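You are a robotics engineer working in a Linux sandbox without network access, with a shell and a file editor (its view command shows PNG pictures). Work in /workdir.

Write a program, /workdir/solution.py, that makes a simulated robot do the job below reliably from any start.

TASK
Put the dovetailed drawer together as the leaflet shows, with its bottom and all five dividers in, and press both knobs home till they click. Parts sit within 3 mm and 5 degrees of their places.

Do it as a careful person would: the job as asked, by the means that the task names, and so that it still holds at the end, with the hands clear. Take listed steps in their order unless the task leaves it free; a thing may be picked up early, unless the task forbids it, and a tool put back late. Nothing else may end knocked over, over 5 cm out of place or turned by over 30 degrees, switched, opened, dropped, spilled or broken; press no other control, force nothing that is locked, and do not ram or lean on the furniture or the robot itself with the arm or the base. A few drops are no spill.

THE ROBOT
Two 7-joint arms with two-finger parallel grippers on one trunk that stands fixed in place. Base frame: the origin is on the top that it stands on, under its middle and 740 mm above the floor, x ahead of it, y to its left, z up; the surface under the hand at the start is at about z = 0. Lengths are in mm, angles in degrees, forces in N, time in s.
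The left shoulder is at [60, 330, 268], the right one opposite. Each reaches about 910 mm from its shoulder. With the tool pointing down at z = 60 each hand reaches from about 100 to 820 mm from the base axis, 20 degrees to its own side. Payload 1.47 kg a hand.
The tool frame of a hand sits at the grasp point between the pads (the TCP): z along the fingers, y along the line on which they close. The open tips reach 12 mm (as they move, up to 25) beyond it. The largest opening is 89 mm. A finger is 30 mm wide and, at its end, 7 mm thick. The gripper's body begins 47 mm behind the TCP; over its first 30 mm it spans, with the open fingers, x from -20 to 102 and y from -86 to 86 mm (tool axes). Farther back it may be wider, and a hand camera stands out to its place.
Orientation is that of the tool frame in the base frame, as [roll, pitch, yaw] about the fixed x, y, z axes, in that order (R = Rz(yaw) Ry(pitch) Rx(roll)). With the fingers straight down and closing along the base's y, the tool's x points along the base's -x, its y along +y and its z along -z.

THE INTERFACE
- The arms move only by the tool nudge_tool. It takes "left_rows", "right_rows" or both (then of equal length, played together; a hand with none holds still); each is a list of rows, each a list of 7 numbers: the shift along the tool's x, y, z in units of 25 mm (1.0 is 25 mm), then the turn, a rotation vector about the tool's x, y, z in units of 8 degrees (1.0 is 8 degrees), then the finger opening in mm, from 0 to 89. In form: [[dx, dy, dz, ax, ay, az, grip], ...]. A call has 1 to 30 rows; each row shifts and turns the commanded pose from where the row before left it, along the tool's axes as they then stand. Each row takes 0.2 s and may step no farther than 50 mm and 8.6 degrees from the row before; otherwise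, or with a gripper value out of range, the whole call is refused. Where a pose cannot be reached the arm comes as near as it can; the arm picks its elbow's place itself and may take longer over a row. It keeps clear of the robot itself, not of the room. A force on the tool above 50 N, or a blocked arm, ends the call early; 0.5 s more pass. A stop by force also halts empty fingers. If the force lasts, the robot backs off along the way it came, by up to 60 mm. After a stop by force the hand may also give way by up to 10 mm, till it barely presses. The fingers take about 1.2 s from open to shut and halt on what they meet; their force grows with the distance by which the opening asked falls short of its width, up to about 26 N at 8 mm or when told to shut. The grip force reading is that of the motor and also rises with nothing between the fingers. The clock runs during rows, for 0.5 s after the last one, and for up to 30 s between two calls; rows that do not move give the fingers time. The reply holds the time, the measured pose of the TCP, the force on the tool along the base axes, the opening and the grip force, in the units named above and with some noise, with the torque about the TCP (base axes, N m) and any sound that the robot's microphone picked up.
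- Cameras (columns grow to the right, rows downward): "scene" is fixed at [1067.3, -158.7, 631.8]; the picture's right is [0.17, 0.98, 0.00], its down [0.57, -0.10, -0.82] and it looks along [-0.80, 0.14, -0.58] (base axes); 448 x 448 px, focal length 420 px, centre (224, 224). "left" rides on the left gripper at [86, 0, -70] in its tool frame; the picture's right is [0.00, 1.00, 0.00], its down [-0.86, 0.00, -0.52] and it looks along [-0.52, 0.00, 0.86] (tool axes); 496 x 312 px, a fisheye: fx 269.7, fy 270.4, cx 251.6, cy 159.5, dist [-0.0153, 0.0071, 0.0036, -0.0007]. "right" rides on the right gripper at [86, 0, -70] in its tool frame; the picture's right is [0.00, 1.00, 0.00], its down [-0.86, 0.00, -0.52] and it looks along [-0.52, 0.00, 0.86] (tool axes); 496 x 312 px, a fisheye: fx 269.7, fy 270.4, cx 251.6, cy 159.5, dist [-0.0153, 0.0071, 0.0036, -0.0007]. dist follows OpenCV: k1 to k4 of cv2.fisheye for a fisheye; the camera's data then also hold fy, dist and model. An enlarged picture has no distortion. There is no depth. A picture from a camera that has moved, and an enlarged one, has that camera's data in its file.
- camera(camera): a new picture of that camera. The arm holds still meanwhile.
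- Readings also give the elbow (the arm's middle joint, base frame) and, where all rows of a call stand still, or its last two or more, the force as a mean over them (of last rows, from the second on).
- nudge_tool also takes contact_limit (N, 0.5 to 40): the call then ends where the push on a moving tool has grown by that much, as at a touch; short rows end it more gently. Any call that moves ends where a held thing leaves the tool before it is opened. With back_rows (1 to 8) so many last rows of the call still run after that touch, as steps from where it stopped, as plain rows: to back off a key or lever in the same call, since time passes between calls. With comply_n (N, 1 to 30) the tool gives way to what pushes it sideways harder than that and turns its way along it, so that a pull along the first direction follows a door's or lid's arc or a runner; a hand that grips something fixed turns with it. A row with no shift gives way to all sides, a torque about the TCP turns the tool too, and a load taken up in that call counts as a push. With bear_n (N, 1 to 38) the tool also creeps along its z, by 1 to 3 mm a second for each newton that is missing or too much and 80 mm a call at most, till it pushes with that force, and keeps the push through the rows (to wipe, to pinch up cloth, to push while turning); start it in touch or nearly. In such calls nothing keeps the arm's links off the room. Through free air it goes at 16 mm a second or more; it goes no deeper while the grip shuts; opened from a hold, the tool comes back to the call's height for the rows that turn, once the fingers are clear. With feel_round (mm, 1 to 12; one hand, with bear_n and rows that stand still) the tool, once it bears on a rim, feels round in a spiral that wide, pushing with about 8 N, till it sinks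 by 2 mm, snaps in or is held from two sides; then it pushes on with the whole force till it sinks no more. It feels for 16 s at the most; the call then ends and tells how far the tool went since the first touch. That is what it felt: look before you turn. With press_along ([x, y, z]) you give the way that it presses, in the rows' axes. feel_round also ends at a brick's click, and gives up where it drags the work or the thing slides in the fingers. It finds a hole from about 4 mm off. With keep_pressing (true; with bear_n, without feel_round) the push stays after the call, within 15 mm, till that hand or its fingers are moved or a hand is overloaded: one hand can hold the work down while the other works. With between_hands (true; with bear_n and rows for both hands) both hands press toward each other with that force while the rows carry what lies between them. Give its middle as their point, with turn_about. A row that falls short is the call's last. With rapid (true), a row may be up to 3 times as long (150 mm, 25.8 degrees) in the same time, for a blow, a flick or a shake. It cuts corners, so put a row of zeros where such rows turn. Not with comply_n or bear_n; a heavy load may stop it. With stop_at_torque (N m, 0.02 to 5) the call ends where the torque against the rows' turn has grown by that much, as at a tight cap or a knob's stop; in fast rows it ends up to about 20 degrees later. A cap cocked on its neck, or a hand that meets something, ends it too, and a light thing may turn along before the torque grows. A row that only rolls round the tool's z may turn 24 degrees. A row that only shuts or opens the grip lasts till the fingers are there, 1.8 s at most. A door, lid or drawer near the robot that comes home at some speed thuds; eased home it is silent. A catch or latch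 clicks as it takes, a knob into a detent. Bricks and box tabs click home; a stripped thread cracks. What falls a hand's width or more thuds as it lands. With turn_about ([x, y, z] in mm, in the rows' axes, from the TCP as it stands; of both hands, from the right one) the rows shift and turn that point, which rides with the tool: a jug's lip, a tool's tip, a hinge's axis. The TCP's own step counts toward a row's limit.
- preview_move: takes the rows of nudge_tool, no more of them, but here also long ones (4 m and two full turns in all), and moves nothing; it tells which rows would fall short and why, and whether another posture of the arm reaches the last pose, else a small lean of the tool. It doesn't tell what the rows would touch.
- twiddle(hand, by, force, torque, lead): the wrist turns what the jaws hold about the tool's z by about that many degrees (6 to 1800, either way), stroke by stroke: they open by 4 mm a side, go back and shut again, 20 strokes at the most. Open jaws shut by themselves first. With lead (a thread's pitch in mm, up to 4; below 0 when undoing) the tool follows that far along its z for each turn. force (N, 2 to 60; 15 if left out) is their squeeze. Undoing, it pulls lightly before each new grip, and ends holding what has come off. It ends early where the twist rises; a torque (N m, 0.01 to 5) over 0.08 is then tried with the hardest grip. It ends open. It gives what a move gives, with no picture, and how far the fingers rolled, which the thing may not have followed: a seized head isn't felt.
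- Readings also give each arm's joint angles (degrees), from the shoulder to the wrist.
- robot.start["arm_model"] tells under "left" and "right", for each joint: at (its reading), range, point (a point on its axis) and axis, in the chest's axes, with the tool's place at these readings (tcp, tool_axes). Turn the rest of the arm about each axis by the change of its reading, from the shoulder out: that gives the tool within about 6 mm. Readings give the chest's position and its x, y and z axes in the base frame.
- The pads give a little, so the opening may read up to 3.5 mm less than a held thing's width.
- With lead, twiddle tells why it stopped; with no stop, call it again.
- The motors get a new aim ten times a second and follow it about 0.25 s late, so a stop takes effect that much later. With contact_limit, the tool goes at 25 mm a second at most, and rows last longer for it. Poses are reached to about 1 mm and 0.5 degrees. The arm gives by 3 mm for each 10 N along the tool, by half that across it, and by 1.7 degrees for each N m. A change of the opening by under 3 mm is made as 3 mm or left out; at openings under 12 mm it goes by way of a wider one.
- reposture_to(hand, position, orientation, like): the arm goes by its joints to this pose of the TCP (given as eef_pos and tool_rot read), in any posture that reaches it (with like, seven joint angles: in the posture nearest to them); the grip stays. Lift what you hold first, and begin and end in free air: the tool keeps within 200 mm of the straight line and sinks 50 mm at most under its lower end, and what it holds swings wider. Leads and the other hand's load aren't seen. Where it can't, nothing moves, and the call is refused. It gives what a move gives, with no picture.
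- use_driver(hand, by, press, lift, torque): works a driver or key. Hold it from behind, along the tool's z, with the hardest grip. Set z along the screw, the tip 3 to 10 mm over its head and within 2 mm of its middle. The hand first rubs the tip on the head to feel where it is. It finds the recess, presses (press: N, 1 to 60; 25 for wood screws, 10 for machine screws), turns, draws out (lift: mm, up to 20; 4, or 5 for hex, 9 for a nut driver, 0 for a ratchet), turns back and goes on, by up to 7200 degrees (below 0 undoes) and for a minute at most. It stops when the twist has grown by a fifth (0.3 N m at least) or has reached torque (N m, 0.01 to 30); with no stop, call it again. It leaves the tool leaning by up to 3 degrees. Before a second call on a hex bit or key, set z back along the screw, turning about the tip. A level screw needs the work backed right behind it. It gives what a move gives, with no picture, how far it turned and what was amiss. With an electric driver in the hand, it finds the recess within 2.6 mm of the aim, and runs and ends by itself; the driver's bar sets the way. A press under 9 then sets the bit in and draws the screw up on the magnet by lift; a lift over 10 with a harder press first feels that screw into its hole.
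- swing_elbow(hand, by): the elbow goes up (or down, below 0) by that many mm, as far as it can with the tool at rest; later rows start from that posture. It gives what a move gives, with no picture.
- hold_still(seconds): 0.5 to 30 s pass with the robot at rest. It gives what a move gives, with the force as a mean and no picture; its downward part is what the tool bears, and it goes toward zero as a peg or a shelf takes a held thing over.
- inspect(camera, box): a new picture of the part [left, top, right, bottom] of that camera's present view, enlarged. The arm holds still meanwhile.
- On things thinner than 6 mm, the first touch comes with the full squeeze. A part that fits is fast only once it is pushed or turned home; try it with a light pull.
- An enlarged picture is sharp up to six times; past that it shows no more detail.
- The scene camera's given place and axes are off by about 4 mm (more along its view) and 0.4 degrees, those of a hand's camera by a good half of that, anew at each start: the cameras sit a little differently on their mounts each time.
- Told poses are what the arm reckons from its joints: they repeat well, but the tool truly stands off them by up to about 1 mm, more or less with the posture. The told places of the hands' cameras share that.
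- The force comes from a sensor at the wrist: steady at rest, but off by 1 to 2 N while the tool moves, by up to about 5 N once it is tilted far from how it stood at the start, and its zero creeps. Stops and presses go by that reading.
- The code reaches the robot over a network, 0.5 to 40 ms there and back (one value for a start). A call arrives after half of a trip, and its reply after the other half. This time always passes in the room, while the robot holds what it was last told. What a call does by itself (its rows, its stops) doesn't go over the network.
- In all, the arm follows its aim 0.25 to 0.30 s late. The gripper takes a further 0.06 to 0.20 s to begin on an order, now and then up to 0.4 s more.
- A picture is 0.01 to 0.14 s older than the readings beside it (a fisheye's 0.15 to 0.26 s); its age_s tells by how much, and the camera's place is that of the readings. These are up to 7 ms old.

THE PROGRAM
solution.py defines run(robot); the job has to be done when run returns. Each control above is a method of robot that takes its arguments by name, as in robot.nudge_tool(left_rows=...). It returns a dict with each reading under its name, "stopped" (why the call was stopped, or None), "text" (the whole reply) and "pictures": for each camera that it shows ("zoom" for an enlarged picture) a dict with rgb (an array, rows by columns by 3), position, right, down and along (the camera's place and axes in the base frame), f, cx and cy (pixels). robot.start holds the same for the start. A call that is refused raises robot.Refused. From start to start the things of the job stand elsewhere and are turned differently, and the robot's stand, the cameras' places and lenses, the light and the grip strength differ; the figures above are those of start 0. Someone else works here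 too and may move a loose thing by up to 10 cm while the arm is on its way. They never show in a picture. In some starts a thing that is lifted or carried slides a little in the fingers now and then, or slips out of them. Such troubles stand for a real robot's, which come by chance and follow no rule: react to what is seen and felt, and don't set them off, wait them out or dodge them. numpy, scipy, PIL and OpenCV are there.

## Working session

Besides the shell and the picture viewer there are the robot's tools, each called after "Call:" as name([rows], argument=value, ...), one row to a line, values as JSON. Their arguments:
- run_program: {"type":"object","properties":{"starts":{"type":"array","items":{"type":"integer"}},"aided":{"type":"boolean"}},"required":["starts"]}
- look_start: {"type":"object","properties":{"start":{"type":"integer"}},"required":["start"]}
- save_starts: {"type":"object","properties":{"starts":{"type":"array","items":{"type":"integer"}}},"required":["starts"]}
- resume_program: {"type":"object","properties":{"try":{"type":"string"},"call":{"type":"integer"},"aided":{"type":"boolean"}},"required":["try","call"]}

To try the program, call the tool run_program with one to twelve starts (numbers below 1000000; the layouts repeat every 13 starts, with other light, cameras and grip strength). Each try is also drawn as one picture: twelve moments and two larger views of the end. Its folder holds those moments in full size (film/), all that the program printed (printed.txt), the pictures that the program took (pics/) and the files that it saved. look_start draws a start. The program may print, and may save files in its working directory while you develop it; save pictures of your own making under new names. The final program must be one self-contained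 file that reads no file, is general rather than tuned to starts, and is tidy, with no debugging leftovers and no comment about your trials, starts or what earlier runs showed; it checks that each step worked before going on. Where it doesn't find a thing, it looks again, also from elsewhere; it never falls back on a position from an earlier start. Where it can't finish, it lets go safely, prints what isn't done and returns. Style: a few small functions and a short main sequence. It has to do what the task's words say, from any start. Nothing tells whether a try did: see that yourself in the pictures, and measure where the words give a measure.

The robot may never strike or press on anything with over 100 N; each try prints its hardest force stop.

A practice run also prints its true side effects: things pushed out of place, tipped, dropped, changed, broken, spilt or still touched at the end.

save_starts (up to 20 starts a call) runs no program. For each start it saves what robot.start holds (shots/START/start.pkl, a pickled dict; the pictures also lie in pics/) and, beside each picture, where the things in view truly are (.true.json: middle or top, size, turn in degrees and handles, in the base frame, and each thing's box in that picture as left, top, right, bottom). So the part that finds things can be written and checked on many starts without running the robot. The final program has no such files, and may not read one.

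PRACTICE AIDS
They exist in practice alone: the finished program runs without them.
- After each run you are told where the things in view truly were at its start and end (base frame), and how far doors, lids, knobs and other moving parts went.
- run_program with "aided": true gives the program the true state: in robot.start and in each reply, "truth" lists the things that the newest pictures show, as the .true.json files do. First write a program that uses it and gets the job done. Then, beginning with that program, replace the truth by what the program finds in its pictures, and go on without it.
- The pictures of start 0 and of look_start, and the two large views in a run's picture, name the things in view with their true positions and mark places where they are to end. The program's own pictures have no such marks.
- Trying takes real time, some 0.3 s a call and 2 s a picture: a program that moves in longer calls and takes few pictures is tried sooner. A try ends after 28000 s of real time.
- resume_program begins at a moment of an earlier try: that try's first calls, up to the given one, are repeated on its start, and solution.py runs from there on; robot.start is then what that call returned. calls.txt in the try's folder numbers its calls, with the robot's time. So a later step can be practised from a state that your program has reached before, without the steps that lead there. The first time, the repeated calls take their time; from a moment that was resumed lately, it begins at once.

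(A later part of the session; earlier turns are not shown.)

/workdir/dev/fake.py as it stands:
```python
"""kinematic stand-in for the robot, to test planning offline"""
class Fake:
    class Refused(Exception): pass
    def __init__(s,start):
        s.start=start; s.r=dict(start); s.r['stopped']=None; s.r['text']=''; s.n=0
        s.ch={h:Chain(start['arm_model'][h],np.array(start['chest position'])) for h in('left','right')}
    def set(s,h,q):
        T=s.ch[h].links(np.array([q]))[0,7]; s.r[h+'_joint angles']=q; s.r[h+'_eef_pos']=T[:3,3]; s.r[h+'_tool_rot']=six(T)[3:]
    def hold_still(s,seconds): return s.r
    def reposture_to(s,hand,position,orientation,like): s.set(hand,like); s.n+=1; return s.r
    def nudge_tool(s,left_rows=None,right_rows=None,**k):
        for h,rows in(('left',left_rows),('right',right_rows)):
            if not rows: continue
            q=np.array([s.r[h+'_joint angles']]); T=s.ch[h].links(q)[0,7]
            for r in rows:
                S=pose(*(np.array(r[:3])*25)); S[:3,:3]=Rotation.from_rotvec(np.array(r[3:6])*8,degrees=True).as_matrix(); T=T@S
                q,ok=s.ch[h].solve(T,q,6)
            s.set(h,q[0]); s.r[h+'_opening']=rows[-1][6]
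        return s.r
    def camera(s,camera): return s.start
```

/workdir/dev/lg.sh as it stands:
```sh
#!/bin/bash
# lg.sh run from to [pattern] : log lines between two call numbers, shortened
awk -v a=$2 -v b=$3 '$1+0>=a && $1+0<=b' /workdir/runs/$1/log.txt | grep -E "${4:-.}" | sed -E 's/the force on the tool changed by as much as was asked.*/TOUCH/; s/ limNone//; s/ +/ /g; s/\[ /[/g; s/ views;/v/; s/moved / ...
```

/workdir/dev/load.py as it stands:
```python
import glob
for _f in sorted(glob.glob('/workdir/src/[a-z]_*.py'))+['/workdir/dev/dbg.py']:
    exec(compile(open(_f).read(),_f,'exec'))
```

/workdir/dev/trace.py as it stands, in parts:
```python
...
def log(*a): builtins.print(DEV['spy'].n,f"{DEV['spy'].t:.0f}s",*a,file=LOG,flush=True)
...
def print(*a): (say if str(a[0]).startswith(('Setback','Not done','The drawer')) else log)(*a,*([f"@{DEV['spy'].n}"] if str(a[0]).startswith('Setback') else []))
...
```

```bash
cd /workdir; W=330 dev/lg.sh 029_start45 395 589 "FIT#|[a-z] [01]\.[0-9][0-9] err|LEFT|Setb" | sed -E 's/witness: \[[^]]*\]; ?//g' | cut -d' ' -f1,3- | tail -52
```

```text
548 FIT#107 6v bottom: [0. -0.1 -0.7 0.1 0.7 -0.4];
548 bottom 0.24 err [68.6 -7.8 -1.8] yaw -39.5 tilt 33
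548 FIT#108 6v drawer: [0.8 -0.2 -0. -0.7 -0.3 -0.4]; left side: [-0. -0. 0.2 -0. -0.2 0.3]; right side: [0. -0. 0.5 0.6 -0.9 -3.3]; bottom: [0.7 -0.1 -1.6 0.1 2.3 0. ];
548 front 0.90 err [0.8 2.1 -0.6] yaw -0.2 tilt 128
548 left side 0.57 err [2.3 -1. -0.4] yaw 0.2 tilt 37
548 right side 0.89 err [3.1 -0. 3.3] yaw -1.3 tilt 38
548 bottom 0.67 err [14.9 -7.6 16.2] yaw -2.3 tilt 33
548 FIT#109 6v drawer: [-0.2 0.1 0. 0.2 -0. -0.1]; left side: [0. -0. 0.2 0.1 -0.3 -0. ]; right side: [0. -0. 0.4 0. 0.2 -0. ]; bottom: [-0.2 0. 0.3 0. 0.2 -0. ];
548 front 0.93 err [0.6 2. -0.7] yaw -0.3 tilt 128
548 left side 0.75 err [2.3 -0.9 0.4] yaw 0.1 tilt 37
548 right side 0.93 err [3. 0.1 3.7] yaw -1.4 tilt 38
548 bottom 0.66 err [14.8 -7.6 15.9] yaw -2.2 tilt 33
584 FIT#110 4v drawer: [-0.2 -0. -0.1 0.6 -0.3 0. ]; left side: [0. -0. 0. -0. -0.5 -0. ]; right side: [0. -0. 0.1 0. -0.6 -0.1]; bottom: [-0.4 -1.7 1.6 0.5 -0.3 0. ];
584 front 0.36 err [-1. 2.6 -1. ] yaw 9.0 tilt 127
584 left side 0.12 err [-8.9 9.5 13.8] yaw 6.5 tilt 36
584 right side 0.23 err [16.1 18. -6. ] yaw 11.9 tilt 37
584 bottom 0.28 err [46.9 -8.7 7.4] yaw -34.5 tilt 33
584 FIT#111 4v bottom: [-2.3 -2.1 -0.3 0.3 3.1 0.3];
584 bottom 0.23 err [35.9 -8.8 13. ] yaw -26.1 tilt 33
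584 FIT#112 4v bottom: [-2. -1.8 -1.3 0.5 -1.4 -0.1];
584 bottom 0.33 err [58. -8.9 5.9] yaw -41.0 tilt 33
584 FIT#113 4v bottom: [-1.6 -2.9 0.8 0.3 0.8 0. ];
584 bottom 0.23 err [29.3 -9.8 12.6] yaw -22.1 tilt 33
584 FIT#114 4v bottom: [-3.2 -2.2 -0.2 0.7 -1.4 -0. ];
584 bottom 0.25 err [66.9 -9.3 -0. ] yaw 43.2 tilt 33
584 FIT#115 4v bottom: [-3.3 -1.6 3. 0.1 1.2 -0. ];
584 bottom 0.20 err [21.4 -8.1 10.7] yaw -15.9 tilt 33
584 FIT#116 4v bottom: [-0.9 -2.9 3.7 0.8 1.2 -0.1];
584 bottom 0.18 err [69.2 -10.2 -7.3] yaw 39.5 tilt 33
584 FIT#117 4v bottom: [-2.2 -2.5 5.4 0.6 -0.8 0.3];
584 bottom 0.26 err [13.9 -9.6 7.7] yaw -11.8 tilt 33
584 FIT#118 4v bottom: [0.1 -2.1 -2.3 -0.1 -1.3 -0.2];
584 bottom 0.10 err [76.8 -8.7 -9.8] yaw 31.3 tilt 33
584 FIT#119 4v bottom: [-5.3 -2.6 2.6 0.6 3.1 0.3];
584 bottom 0.45 err [3.6 -9.7 7.8] yaw -2.0 tilt 33
584 FIT#120 4v bottom: [0.6 -2.7 0.3 0.2 -1.9 -0.2];
584 bottom 0.22 err [82.1 -9.4 -20.2] yaw 24.5 tilt 33
584 FIT#121 4v bottom: [-5.8 -2.5 1.7 0.6 -3.7 0.2];
584 bottom 0.43 err [3.5 -9.7 7.9] yaw -1.7 tilt 33
584 FIT#122 4v bottom: [-1.7 -3.3 -0.2 1.3 -4.5 -0.4];
584 bottom 0.34 err [90.2 -10.8 -31. ] yaw 15.4 tilt 33
584 FIT#123 4v drawer: [-1.6 -2.1 -2.6 0.1 -1.9 0.6]; left side: [0. -0. -0.3 -0.3 4.1 0.9]; right side: [0. -0. -0.1 0.2 -1.3 -0.1]; bottom: [-8.5 -5.5 6.8 0.3 1.3 2.5];
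584 front 0.41 err [-3.4 0.8 -3.4] yaw 8.4 tilt 127
584 left side 0.32 err [-10.1 13.4 1.1] yaw 8.3 tilt 36
584 right side 0.34 err [14.9 20.9 -5. ] yaw 12.5 tilt 37
584 bottom 0.53 err [53.7 -10.7 3.2] yaw -34.6 tilt 33
584 FIT#124 4v drawer: [-0.9 1.6 -0.1 -0.2 -0.2 -0.4]; left side: [0. 0. 0.4 -0.1 0.5 -0.1]; right side: [0. -0. -0. -0. 0.2 0.1]; bottom: [-0.9 -0.2 1. -0.1 -0. 0.1];
584 front 0.43 err [-4.4 2.5 -3.4] yaw 8.0 tilt 127
584 left side 0.35 err [-7.7 13.7 0.4] yaw 7.7 tilt 36
584 right side 0.36 err [15.9 21.7 -4.9] yaw 12.1 tilt 37
584 bottom 0.52 err [54.7 -10.7 2.2] yaw -34.7 tilt 33
589 Setback: the drawer is not where it was. @589
```

```bash
cd /workdir; cat > dev/fl.py <<'EOF'
"""fl.py run from to [m]: the last fit of each call in short, with events (m: also moves)"""
import sys,re
run,a,b=sys.argv[1],int(sys.argv[2]),int(sys.argv[3]); out=[]; moves=len(sys.argv)>4
sq=lambda s:re.sub(r' +',' ',s).replace('[ ','[').replace(' ]',']').replace('-0. ','0 ').replace('0. ','0 ').replace('. ',' ').replace('.]',']')
for l in open(f'/workdir/runs/{run}/log.txt'):
    m=re.match(r'(\d+) \d+s (.*)',l)
    if not m or not a<=int(m[1])<=b: continue
    n,t=m[1],m[2]
    if t.startswith('FIT#'):
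        if out and out[-1].startswith(n+' F'): out.pop()
        out.append(f"{n} F{t.split()[0][4:]}/{t.split()[1]}v")
    elif re.match(r' {5,}[a-z]',t):
        k=re.match(r' +([a-z ]+) (\d\.\d\d)(?: err (\[.*\]) yaw (\S+) tilt (\S+))?',t)
        nm=''.join(w[0] for w in k[1].split()) if ' ' in k[1] else k[1][:3]
        out[-1]+=sq(f" {nm} {k[2][1:] if k[2][0]=='0' else '1'}"+(f"{k[3]}{k[4]}"+(f"/{k[5]}" if k[5] not in('0','90') else '') if k[3] and 'divider' not in k[1] else ''))
    elif re.match(r'(>>|LEFT|PROUD|FEEL|KNOB|Setb|REFUSED|LOCATE|ENDED)',t): out.append(n+' '+sq(t)[:150])
    elif moves and re.match(r' +(nudge|repos)',t):
        t=re.sub(r'the force on the tool changed by as much as was asked.*','TOUCH',t).replace(' limNone','').replace('stopped in row','@'); t=re.sub(r' M \[.*?\]','',t)
        out.append(n+sq(t)[:170])
print('\n'.join(out))
EOF
python3 dev/fl.py 029_start45 370 548;  python3 dev/rf.py 029_start45 $(grep "FIT#" runs/029_start45/log.txt | awk '$1<446' | tail -1 | sed -E 's/.*FIT#([0-9]+).*/\1/')
```

```text
374 REFUSED reposture_to it found no way there; nothing moved [2.1 -38.3 4.1 143.6 -89 -31.3 104.8] [-1.1 -46.6 9.7 130.2 -59.2 -9.2 49.3]
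379 REFUSED reposture_to it found no way there; nothing moved [-6.6 -34.1 3.8 148.8 -90.1 -28.8 152.3] [-21 -38.8 11.3 141.2 -58.4 -5.2 142.6]
389 REFUSED reposture_to it found no way there; nothing moved [-17.9 -33.1 1 148.7 -90.9 -24 157.8] [-40.7 -36.4 3.1 140.1 -63.9 5.7 156.2]
398 F41/1v fro 1[-0.7 0.4 0.3]-0.2 ls .83[-0.3 0.1 0.3]-0.3 rs .93[-0.3 0.8 0.3]0.6
412 F44/6v fro .94[-0.7 0.9 -1.3]-0.7/129 ls .72[1.8 0 -0.2]-0.7/38 rs .80[0.5 1.5 0.2]-0.3/38 bot .85[-0.1 -0.3 -2.5]0.2/40
419 F45/5v fro .98[-0.7 0.8 -1.3]-0.5/129 ls .71[1.3 0.2 -0.3]-0.5/38 rs .83[0.6 2 0.5]0.2/38 bot .86[0 -0.3 -3.4]0.3/40
428 F48/6v fro .83[0 1.2 -1.2]-0.7/129 ls .67[3.3 -0.5 0.2]-0.5/38 rs .78[1.2 0.9 1.1]-0.4/38 bot .85[2.1 0 -1.9]-0.1/38
440 F49/6v fro .80[0.5 0.9 -1]-0.8/129 ls .71[3.2 -0.9 -0.1]-0.4/38 rs .81[1 0.5 1.1]-0.4/38 bot .84[1.7 -0.1 -1.6]-0.2/37
509 F64/4v fro .88[-1.2 1.2 -1.1]-0.0/129 ls .61[1.9 0.6 -1.8]0.4/38 rs .82[2.1 0.9 1.6]-0.5/38 bot .71[10.8 -6.3 9]-2.3/37
509 LEFT bottom [148.2 131.3] 18.0
510 FEEL 139.3 138.4 [-0.3 2.1 1.3]
511 FEEL 139.3 138.9 [-0.3 2 1.3]
512 FEEL 139.3 139.0 [-0.2 1.5 0.7]
514 FEEL 139.3 138.4 [-0.3 1.9 0.9]
522 F79/5v fro .96[-0.2 1.6 -0.7]0.1/129 ls .74[1.5 0.3 -0.1]-0.3/38 rs .88[2.3 1 2.3]-0.2/38 bot .62[11.6 -6.5 13.3]-2.0/37
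536 F94/6v fro .95[0.1 2.1 -1]0.5/128 ls .74[2.2 0 -0.1]0.5/37 rs .88[3.7 0.9 2.4]0.5/37 bot .69[15.9 -6.4 14.9]-1.9/34
548 F109/6v fro .93[0.6 2 -0.7]-0.3/128 ls .75[2.3 -0.9 0.4]0.1/37 rs .93[3 0.1 3.7]-1.4/38 bot .66[14.8 -7.6 15.9]-2.2/33
```

View /workdir/pics/m.png

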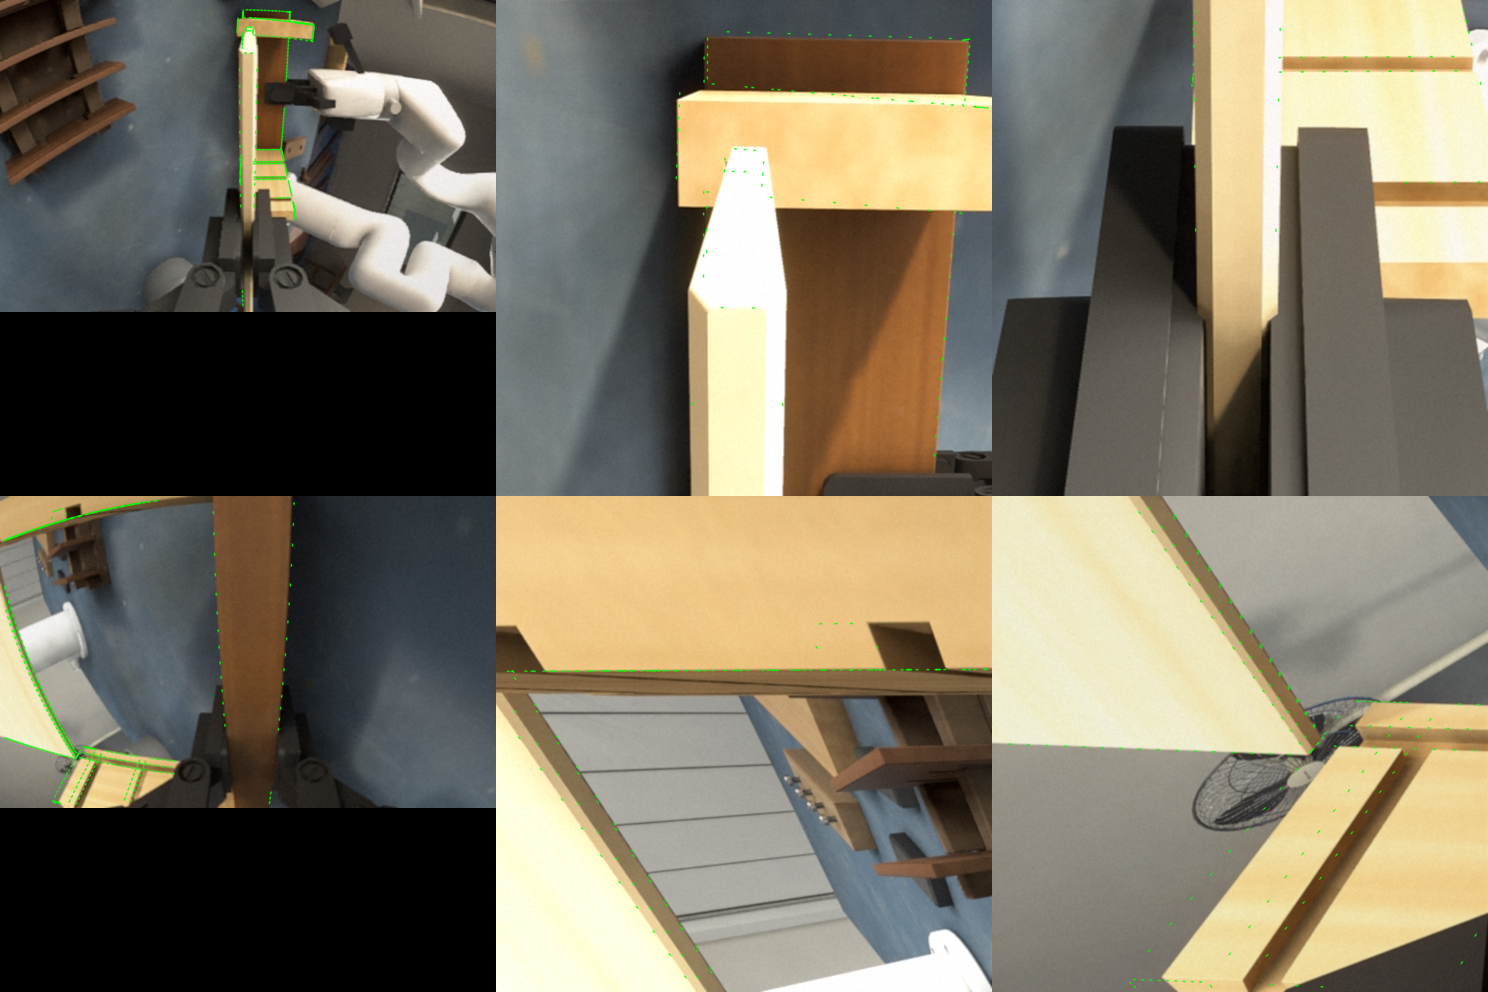

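```bash
cd /workdir; for s in 50 53 54 55 56; do echo "== $s"; n=$(grep ">> slide_in" runs/029_start$s/log.txt | head -1 | cut -d' ' -f1); m=$(grep "<< slide_in" runs/029_start$s/log.txt | head -1 | cut -d' ' -f1); awk -v a=$n -v b=$m '$1>=a && $1<=b && /CORNER/' runs/029_start$s/log.txt | tr -d '[]' | awk '{k=($9<0)?1:0; y=k?$8:$5; z=k?$9:$6; l=k?$15:$12; if(l>0.6||NR==1) printf "%d(%s,%s)%s ",k,y,z,l; last=$4" "$5" "$8} END{print "| end",last}' | cut -c1-700; done
```

```text
== 50
0(-0.5,-1.)0.5 0(-0.5,-4.)2. 0(0.1,-4.)2.1 0(0.7,-4.)2.4 0(1.3,-4.)2.5 | end -0.5 1.6 1.8
== 53
0(-0.5,-1.)-0.3 1(-1.,-4.)1.2 1(-0.4,-4.)1. 1(0.2,-4.)0.8 1(0.2,-5.)1.7 1(0.8,-5.)1.7 1(1.4,-5.)1.6 1(2.,-5.)1.7 1(2.6,-5.)1.6 1(-4.5,-4.)1.4 1(-3.9,-4.)1.6 1(-3.3,-4.)1.4 1(-2.7,-4.)1.2 1(-2.1,-4.)1.2 1(-1.5,-4.)0.9 1(-0.9,-4.)0.9 1(-0.3,-4.)1. 0(-0.5,-3.)0.7 0(-0.5,-9.)0.8 1(-1.,-4.)1.2 1(-0.4,-4.)1.3 1(0.2,-4.)1.7 1(0.8,-4.)1.8 1(1.4,-4.)2.1 1(2.,-4.)2.1 1(2.6,-4.)2.1 1(-4.5,-2.)0.7 1(-4.5,-3.)1.3 1(-3.9,-3.)1.1 1(-3.3,-3.)1.1 1(-2.7,-4.)1.8 1(-2.1,-4.)2.4 1(-1.5,-4.)1.9 1(-0.9,-4.)1.6 1(-0.3,-4.)1.5 0(-0.5,-5.)1.5 | end -0.6 -0.2 -0.2
== 54
0(-0.5,-1.)0.1 0(-0.5,-6.)0.9 0(-0.5,-7.)1.7 0(0.1,-7.)1.9 0(0.7,-7.)2.3 0(1.3,-7.)1.2 0(1.9,-7.)1.1 0(2.5,-7.)1.7 0(3.1,-7.)1.7 0(-4.,-7.)1.4 0(-3.4,-7.)1.7 0(-2.8,-7.)1.7 0(-2.2,-7.)1.3 0(-1.6,-7.)1.8 0(-1.,-7.)1.4 0(-0.4,-7.)0.9 0(0.2,-7.)1.6 0(-0.5,-2.)0.9 0(-0.5,-7.)0.8 0(-0.5,-10.)1.2 | end -0.4 -0.2 -0.
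== 55
0(-0.5,-1.)0.2 0(-0.5,-7.)2.4 0(0.1,-7.)3.1 0(0.7,-7.)1.8 0(1.3,-7.)1.5 0(1.9,-7.)1.6 0(2.5,-7.)1.9 0(3.1,-7.)2.1 0(-4.,-7.)2.3 0(-3.4,-7.)2.3 0(-2.8,-7.)2.2 0(-2.2,-7.)2.1 0(-1.6,-7.)2.1 0(-1.,-7.)1.6 0(-0.4,-7.)1.1 0(0.2,-7.)1.3 1(-1.,-2.)0.8 1(-1.,-8.)0.7 1(-1.,-9.)1.4 1(-0.4,-10.)0.7 | end -0.6 -0.9 -0.2
== 56
0(-0.5,-1.)1.1 0(0.1,-1.)0.9 0(0.1,-2.)0.8 0(0.1,-5.)0.8 0(0.1,-6.)1.1 0(0.7,-6.)1.3 0(1.3,-6.)1.2 0(1.9,-6.)1. 0(2.5,-6.)1.3 0(3.1,-6.)2.2 0(-4.,-1.)0.9 0(-4.,-2.)1.1 0(-3.4,-5.)1.2 0(-2.8,-5.)1.1 0(-2.2,-5.)0.7 0(-2.2,-6.)0.8 0(-2.2,-7.)3.6 0(-1.6,-7.)3.4 0(-1.,-7.)2.5 0(-0.4,-7.)2.3 0(0.2,-7.)2.7 0(-0.5,-2.)0.7 0(-0.5,-7.)0.7 0(-0.5,-9.)0.8 0(-0.5,-10.)0.9 0(0.1,-10.)0.7 1(-0.4,-4.)1.2 1(0.2,-4.)1.6 1(0.8,-5.)2. 1(1.4,-5.)2.6 1(2.,-5.)2.6 1(2.6,-5.)1.6 1(3.2,-5.)2.2 1(-3.9,-4.)0.9 1(-3.9,-5.)2.6 1(-3.3,-5.)2.6 1(-2.7,-5.)2.6 1(-2.1,-5.)2.2 1(-1.5,-5.)2.5 1(-0.9,-5.)1.7 1(-0.3,-5.)1.6 1(0.3,-5.)2.4 1(-1.1,-10.)0.8 1(-1.2,-10.)0.9 | end -0.8 -0.7 -1.2
```

```bash
cd /workdir; grep -E ">> drop_in|Setb" runs/029_start53/log.txt | cut -c1-80; python3 dev/fl.py 029_start53 800 1012 m | grep -vE "^[0-9]+ nudge . n1 " | cut -c1-200 | tail -42
```

```text
190 368s >> drop_in left side
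271 465s >> drop_in right side
625 837s >> drop_in back
696 926s >> drop_in long divider
793 1032s >> drop_in long divider
1011 1283s Setback: the long divider is not to be seen between the fingers. @101
1023 1306s >> drop_in long divider
1045 1335s Setback: the long divider is not to be seen between the fingers. @104
1057 1368s >> drop_in long divider
1079 1395s Setback: the long divider is not to be seen between the fingers. @107
1230 1663s >> drop_in long divider
1467 1889s Setback: the long divider does not go in. @1467
966 nudge l n2 pos [319.1 -74.8 112.7] rot [-179.6 -0.1 -165.5] F [-0.9 0 -0.4] o 4.8 ['stops so far: 1, the hardest at 50 N']
967 nudge l n2 pos [319.3 -76.1 112.2] rot [-179.6 -0.1 -165.5] F [-0.7 0.2 0] o 5.3 ['stops so far: 1, the hardest at 50 N']
968 nudge l n2 pos [319.3 -76.1 112.3] rot [-179.6 -0.2 -165.5] F [-0.8 0.2 -0.2] o 5.3 ['stops so far: 1, the hardest at 50 N']
969 nudge l n2 pos [319.1 -77.3 112.3] rot [-179.6 -0.2 -165.5] F [-0.3 0.6 -0.3] o 5.3 ['stops so far: 1, the hardest at 50 N']
970 nudge l n2 pos [319.1 -77.3 112.3] rot [-179.6 -0.2 -165.5] F [-0.6 0.3 -0.3] o 4.8 ['stops so far: 1, the hardest at 50 N']
971 nudge l n2 pos [319.3 -77.5 111.9] rot [-179.8 -0.5 -165.5] F [-1 0.3 0.4] o 4.8 ['stops so far: 1, the hardest at 50 N']
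972 nudge l n2 pos [319.4 -77.3 111.8] rot [-179.8 -0.6 -165.5] F [-0.7 0.2 0.4] o 4.8 ['stops so far: 1, the hardest at 50 N']
973 nudge l n2 pos [320.2 -78.3 112.1] rot [-179.9 -0.7 -165.4] F [-1.1 0.4 -0.3] o 4.8 ['stops so far: 1, the hardest at 50 N']
974 nudge l n2 pos [318.1 -79.3 114.6] rot [-179.6 1.3 -165.3] F [-0.5 0.3 -1.3] o 4.8 ['stops so far: 1, the hardest at 50 N']
975 nudge l n2 pos [316.7 -72.6 114.8] rot [-179.9 1.7 -165.4] F [-0.6 0.1 -1.5] o 4.8 ['stops so far: 1, the hardest at 50 N']
976 nudge l n2 pos [317 -71.7 114.5] rot [-179.6 1.3 -165.4] F [-0.6 0.2 -1.3] o 4.8 ['stops so far: 1, the hardest at 50 N']
977 nudge l n2 pos [317.1 -71.7 114.5] rot [-179.6 1.3 -165.4] F [-0.6 0.1 -1.4] o 4.8 ['stops so far: 1, the hardest at 50 N']
978 nudge l n2 pos [317.1 -71.9 113.4] rot [-179.8 0.6 -165.4] F [-0.8 0 -1.2] o 4.8 ['stops so far: 1, the hardest at 50 N']
979 nudge l n2 pos [317.1 -71.7 113.3] rot [-179.8 0.6 -165.4] F [-0.9 0.3 -1.2] o 4.8 ['stops so far: 1, the hardest at 50 N']
980 nudge l n2 pos [317.2 -71.5 113.1] rot [-179.5 0.1 -165.3] F [-0.8 0 -1] o 4.8 ['stops so far: 1, the hardest at 50 N']
981 nudge l n2 pos [317.3 -71.6 111.8] rot [-179.6 0.1 -165.4] F [-0.6 0.3 -1.3] o 4.8 ['stops so far: 1, the hardest at 50 N']
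982 nudge l n2 pos [318.4 -71.8 111.9] rot [-179.8 -0.5 -165.4] F [-0.5 0.2 -1.1] o 4.8 ['stops so far: 1, the hardest at 50 N']
983 nudge l n2 pos [318.2 -71.8 111.9] rot [-179.8 -0.5 -165.4] F [-0.6 -0.1 -1.2] o 4.8 ['stops so far: 1, the hardest at 50 N']
984 nudge l n2 pos [319 -71.2 112.1] rot [-179.5 -0.7 -165.3] F [-1.2 0.2 0.5] o 4.8 ['stops so far: 1, the hardest at 50 N']
985 nudge l n2 pos [318.8 -71.9 111.4] rot [-179.6 -0.6 -165.3] F [-0.2 0.6 0.1] o 5.3 ['stops so far: 1, the hardest at 50 N']
986 nudge l n2 pos [319 -71.8 111.6] rot [-179.6 -0.8 -165.3] F [-0.8 0.3 -0.1] o 4.8 ['stops so far: 1, the hardest at 50 N']
987 nudge l n2 pos [319 -73 111.5] rot [-179.6 -0.8 -165.3] F [-0.6 0.3 -0.5] o 5.3 ['stops so far: 1, the hardest at 50 N']
988 nudge l n2 pos [319 -73 111.6] rot [-179.6 -0.8 -165.3] F [-0.6 0.3 -0.6] o 4.8 ['stops so far: 1, the hardest at 50 N']
989 nudge l n2 pos [318.9 -73.2 111.2] rot [-179.6 -0.5 -165.7] F [-0.6 0.6 0.1] o 5.3 ['stops so far: 1, the hardest at 50 N']
990 nudge l n2 pos [319 -73.2 110.3] rot [-179.6 -0.3 -165.8] F [-0.7 0.2 0.1] o 5.3 ['stops so far: 1, the hardest at 50 N']
991 nudge l n2 pos [319.5 -73.6 109.7] rot [-179.6 -0.1 -165.7] F [-1.1 0.5 0.4] o 5.3 ['stops so far: 1, the hardest at 50 N']
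992 nudge l n2 pos [320.3 -73.2 109.3] rot [-179.6 0.2 -165.8] F [-1.2 0 0.3] o 4.8 ['stops so far: 1, the hardest at 50 N']
993 nudge l n2 pos [320.2 -73.1 108.5] rot [-179.6 0.4 -165.8] F [-1 0.2 0.5] o 4.8 ['stops so far: 1, the hardest at 50 N']
994 nudge l n2 pos [320.2 -73.2 108] rot [-179.6 0.7 -165.8] F [-1.2 0 0.3] o 4.8 ['stops so far: 1, the hardest at 50 N']
995 nudge l n2 pos [320.2 -73.2 107.5] rot [-179.6 1 -165.8] F [-1.1 0 0.4] o 4.8 ['stops so far: 1, the hardest at 50 N']
996 nudge l n2 pos [320.2 -73.2 107] rot [-179.5 1.3 -165.8] F [-1 -0.1 0.7] o 4.8 ['stops so far: 1, the hardest at 50 N']
997 nudge l n2 pos [320 -73.3 105.8] rot [-179.6 1.8 -165.8] F [-1.4 -0.2 0.5] o 4.8 ['stops so far: 1, the hardest at 50 N']
998 nudge l n2 pos [320 -73.3 105.3] rot [-179.6 2.1 -165.8] F [-0.9 0 0.5] o 4.8 ['stops so far: 1, the hardest at 50 N']
999 nudge l n2 pos [318.7 -73 105.5] rot [-179.6 2 -165.7] F [-0.1 0.3 -0.2] o 4.8 ['stops so far: 1, the hardest at 50 N']
1000 nudge l n2 pos [318.6 -73.2 105.5] rot [-179.6 2 -165.7] F [-0.4 0.3 -0.2] o 4.8 ['stops so far: 1, the hardest at 50 N']
1001 nudge l n2 pos [318.2 -73.6 105.1] rot [-179.6 2.1 -165.7] F [-0.2 0.4 0] o 4.8 ['stops so far: 1, the hardest at 50 N']
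1002 nudge l n30 lim5 pos [319.4 -73.5 73.7] rot [-179.5 2.2 -165.8] F [-0.4 0 -0.2] o 4.8 @ 29 (left hand): TOUCH
1010 F205/6v fro .86[-1 -2 1]-0.4 ls .62[-2.4 1 1]0.1 rs .91[-2.5 1.5 1]0.4 bac .76[0.7 2.4 1]-0.4 bot .88[-0.4 -1 -2.2]-0.4/180 ld .72 ld .47
1011 nudge l n16 pos [320.1 -72.8 137.8] rot [-179.7 1.7 -165.8] F [-0.8 0 -1.3] o 4.8 ['stops so far: 1, the hardest at 50 N']
1011 Setback: the long divider is not to be seen between the fingers @1011
1011 >> stand_clear
1012 nudge r n7 pos [397.8 -327.5 113.4] rot [-179.3 -83 103.8] F [0.1 -2.4 -3.4] o 0.0 ['stops so far: 1, the hardest at 50 N']
```

```bash
cd /workdir; wc -l src/*.py; ls; ls dev
```

```text
   65 src/a_geom.py
  141 src/b_parts.py
  218 src/c_vision.py
   61 src/d_chain.py
  211 src/e_arm.py
   53 src/f_ground.py
  106 src/g_cell.py
  131 src/h_find.py
  200 src/i_job.py
  116 src/j_hands.py
  212 src/k_fit.py
  253 src/l_steps.py
 1767 total
build.py
dev
mont.py
pics
runs
shots
show.py
solution.py
src
start0
dbg.py
e1.py
e2.py
e3.py
e4.py
e5.py
e6.py
e7.py
e8.py
ed.py
fake.py
fl.py
h1.py
kin.py
kin0.py
lg.sh
lib0.py
load.py
ref.py
rf.py
selftest.py
smoke.py
stock.py
stock2.py
sv.py
t1.py
t2.py
t3.py
t4.py
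t5.py
t6.py
trace.py
truth.py
v1.py
v2.py
v3.py
v4.py
v5.py
v6.py
why.py
x1.py
x2.py
x3.py
x4.py
```

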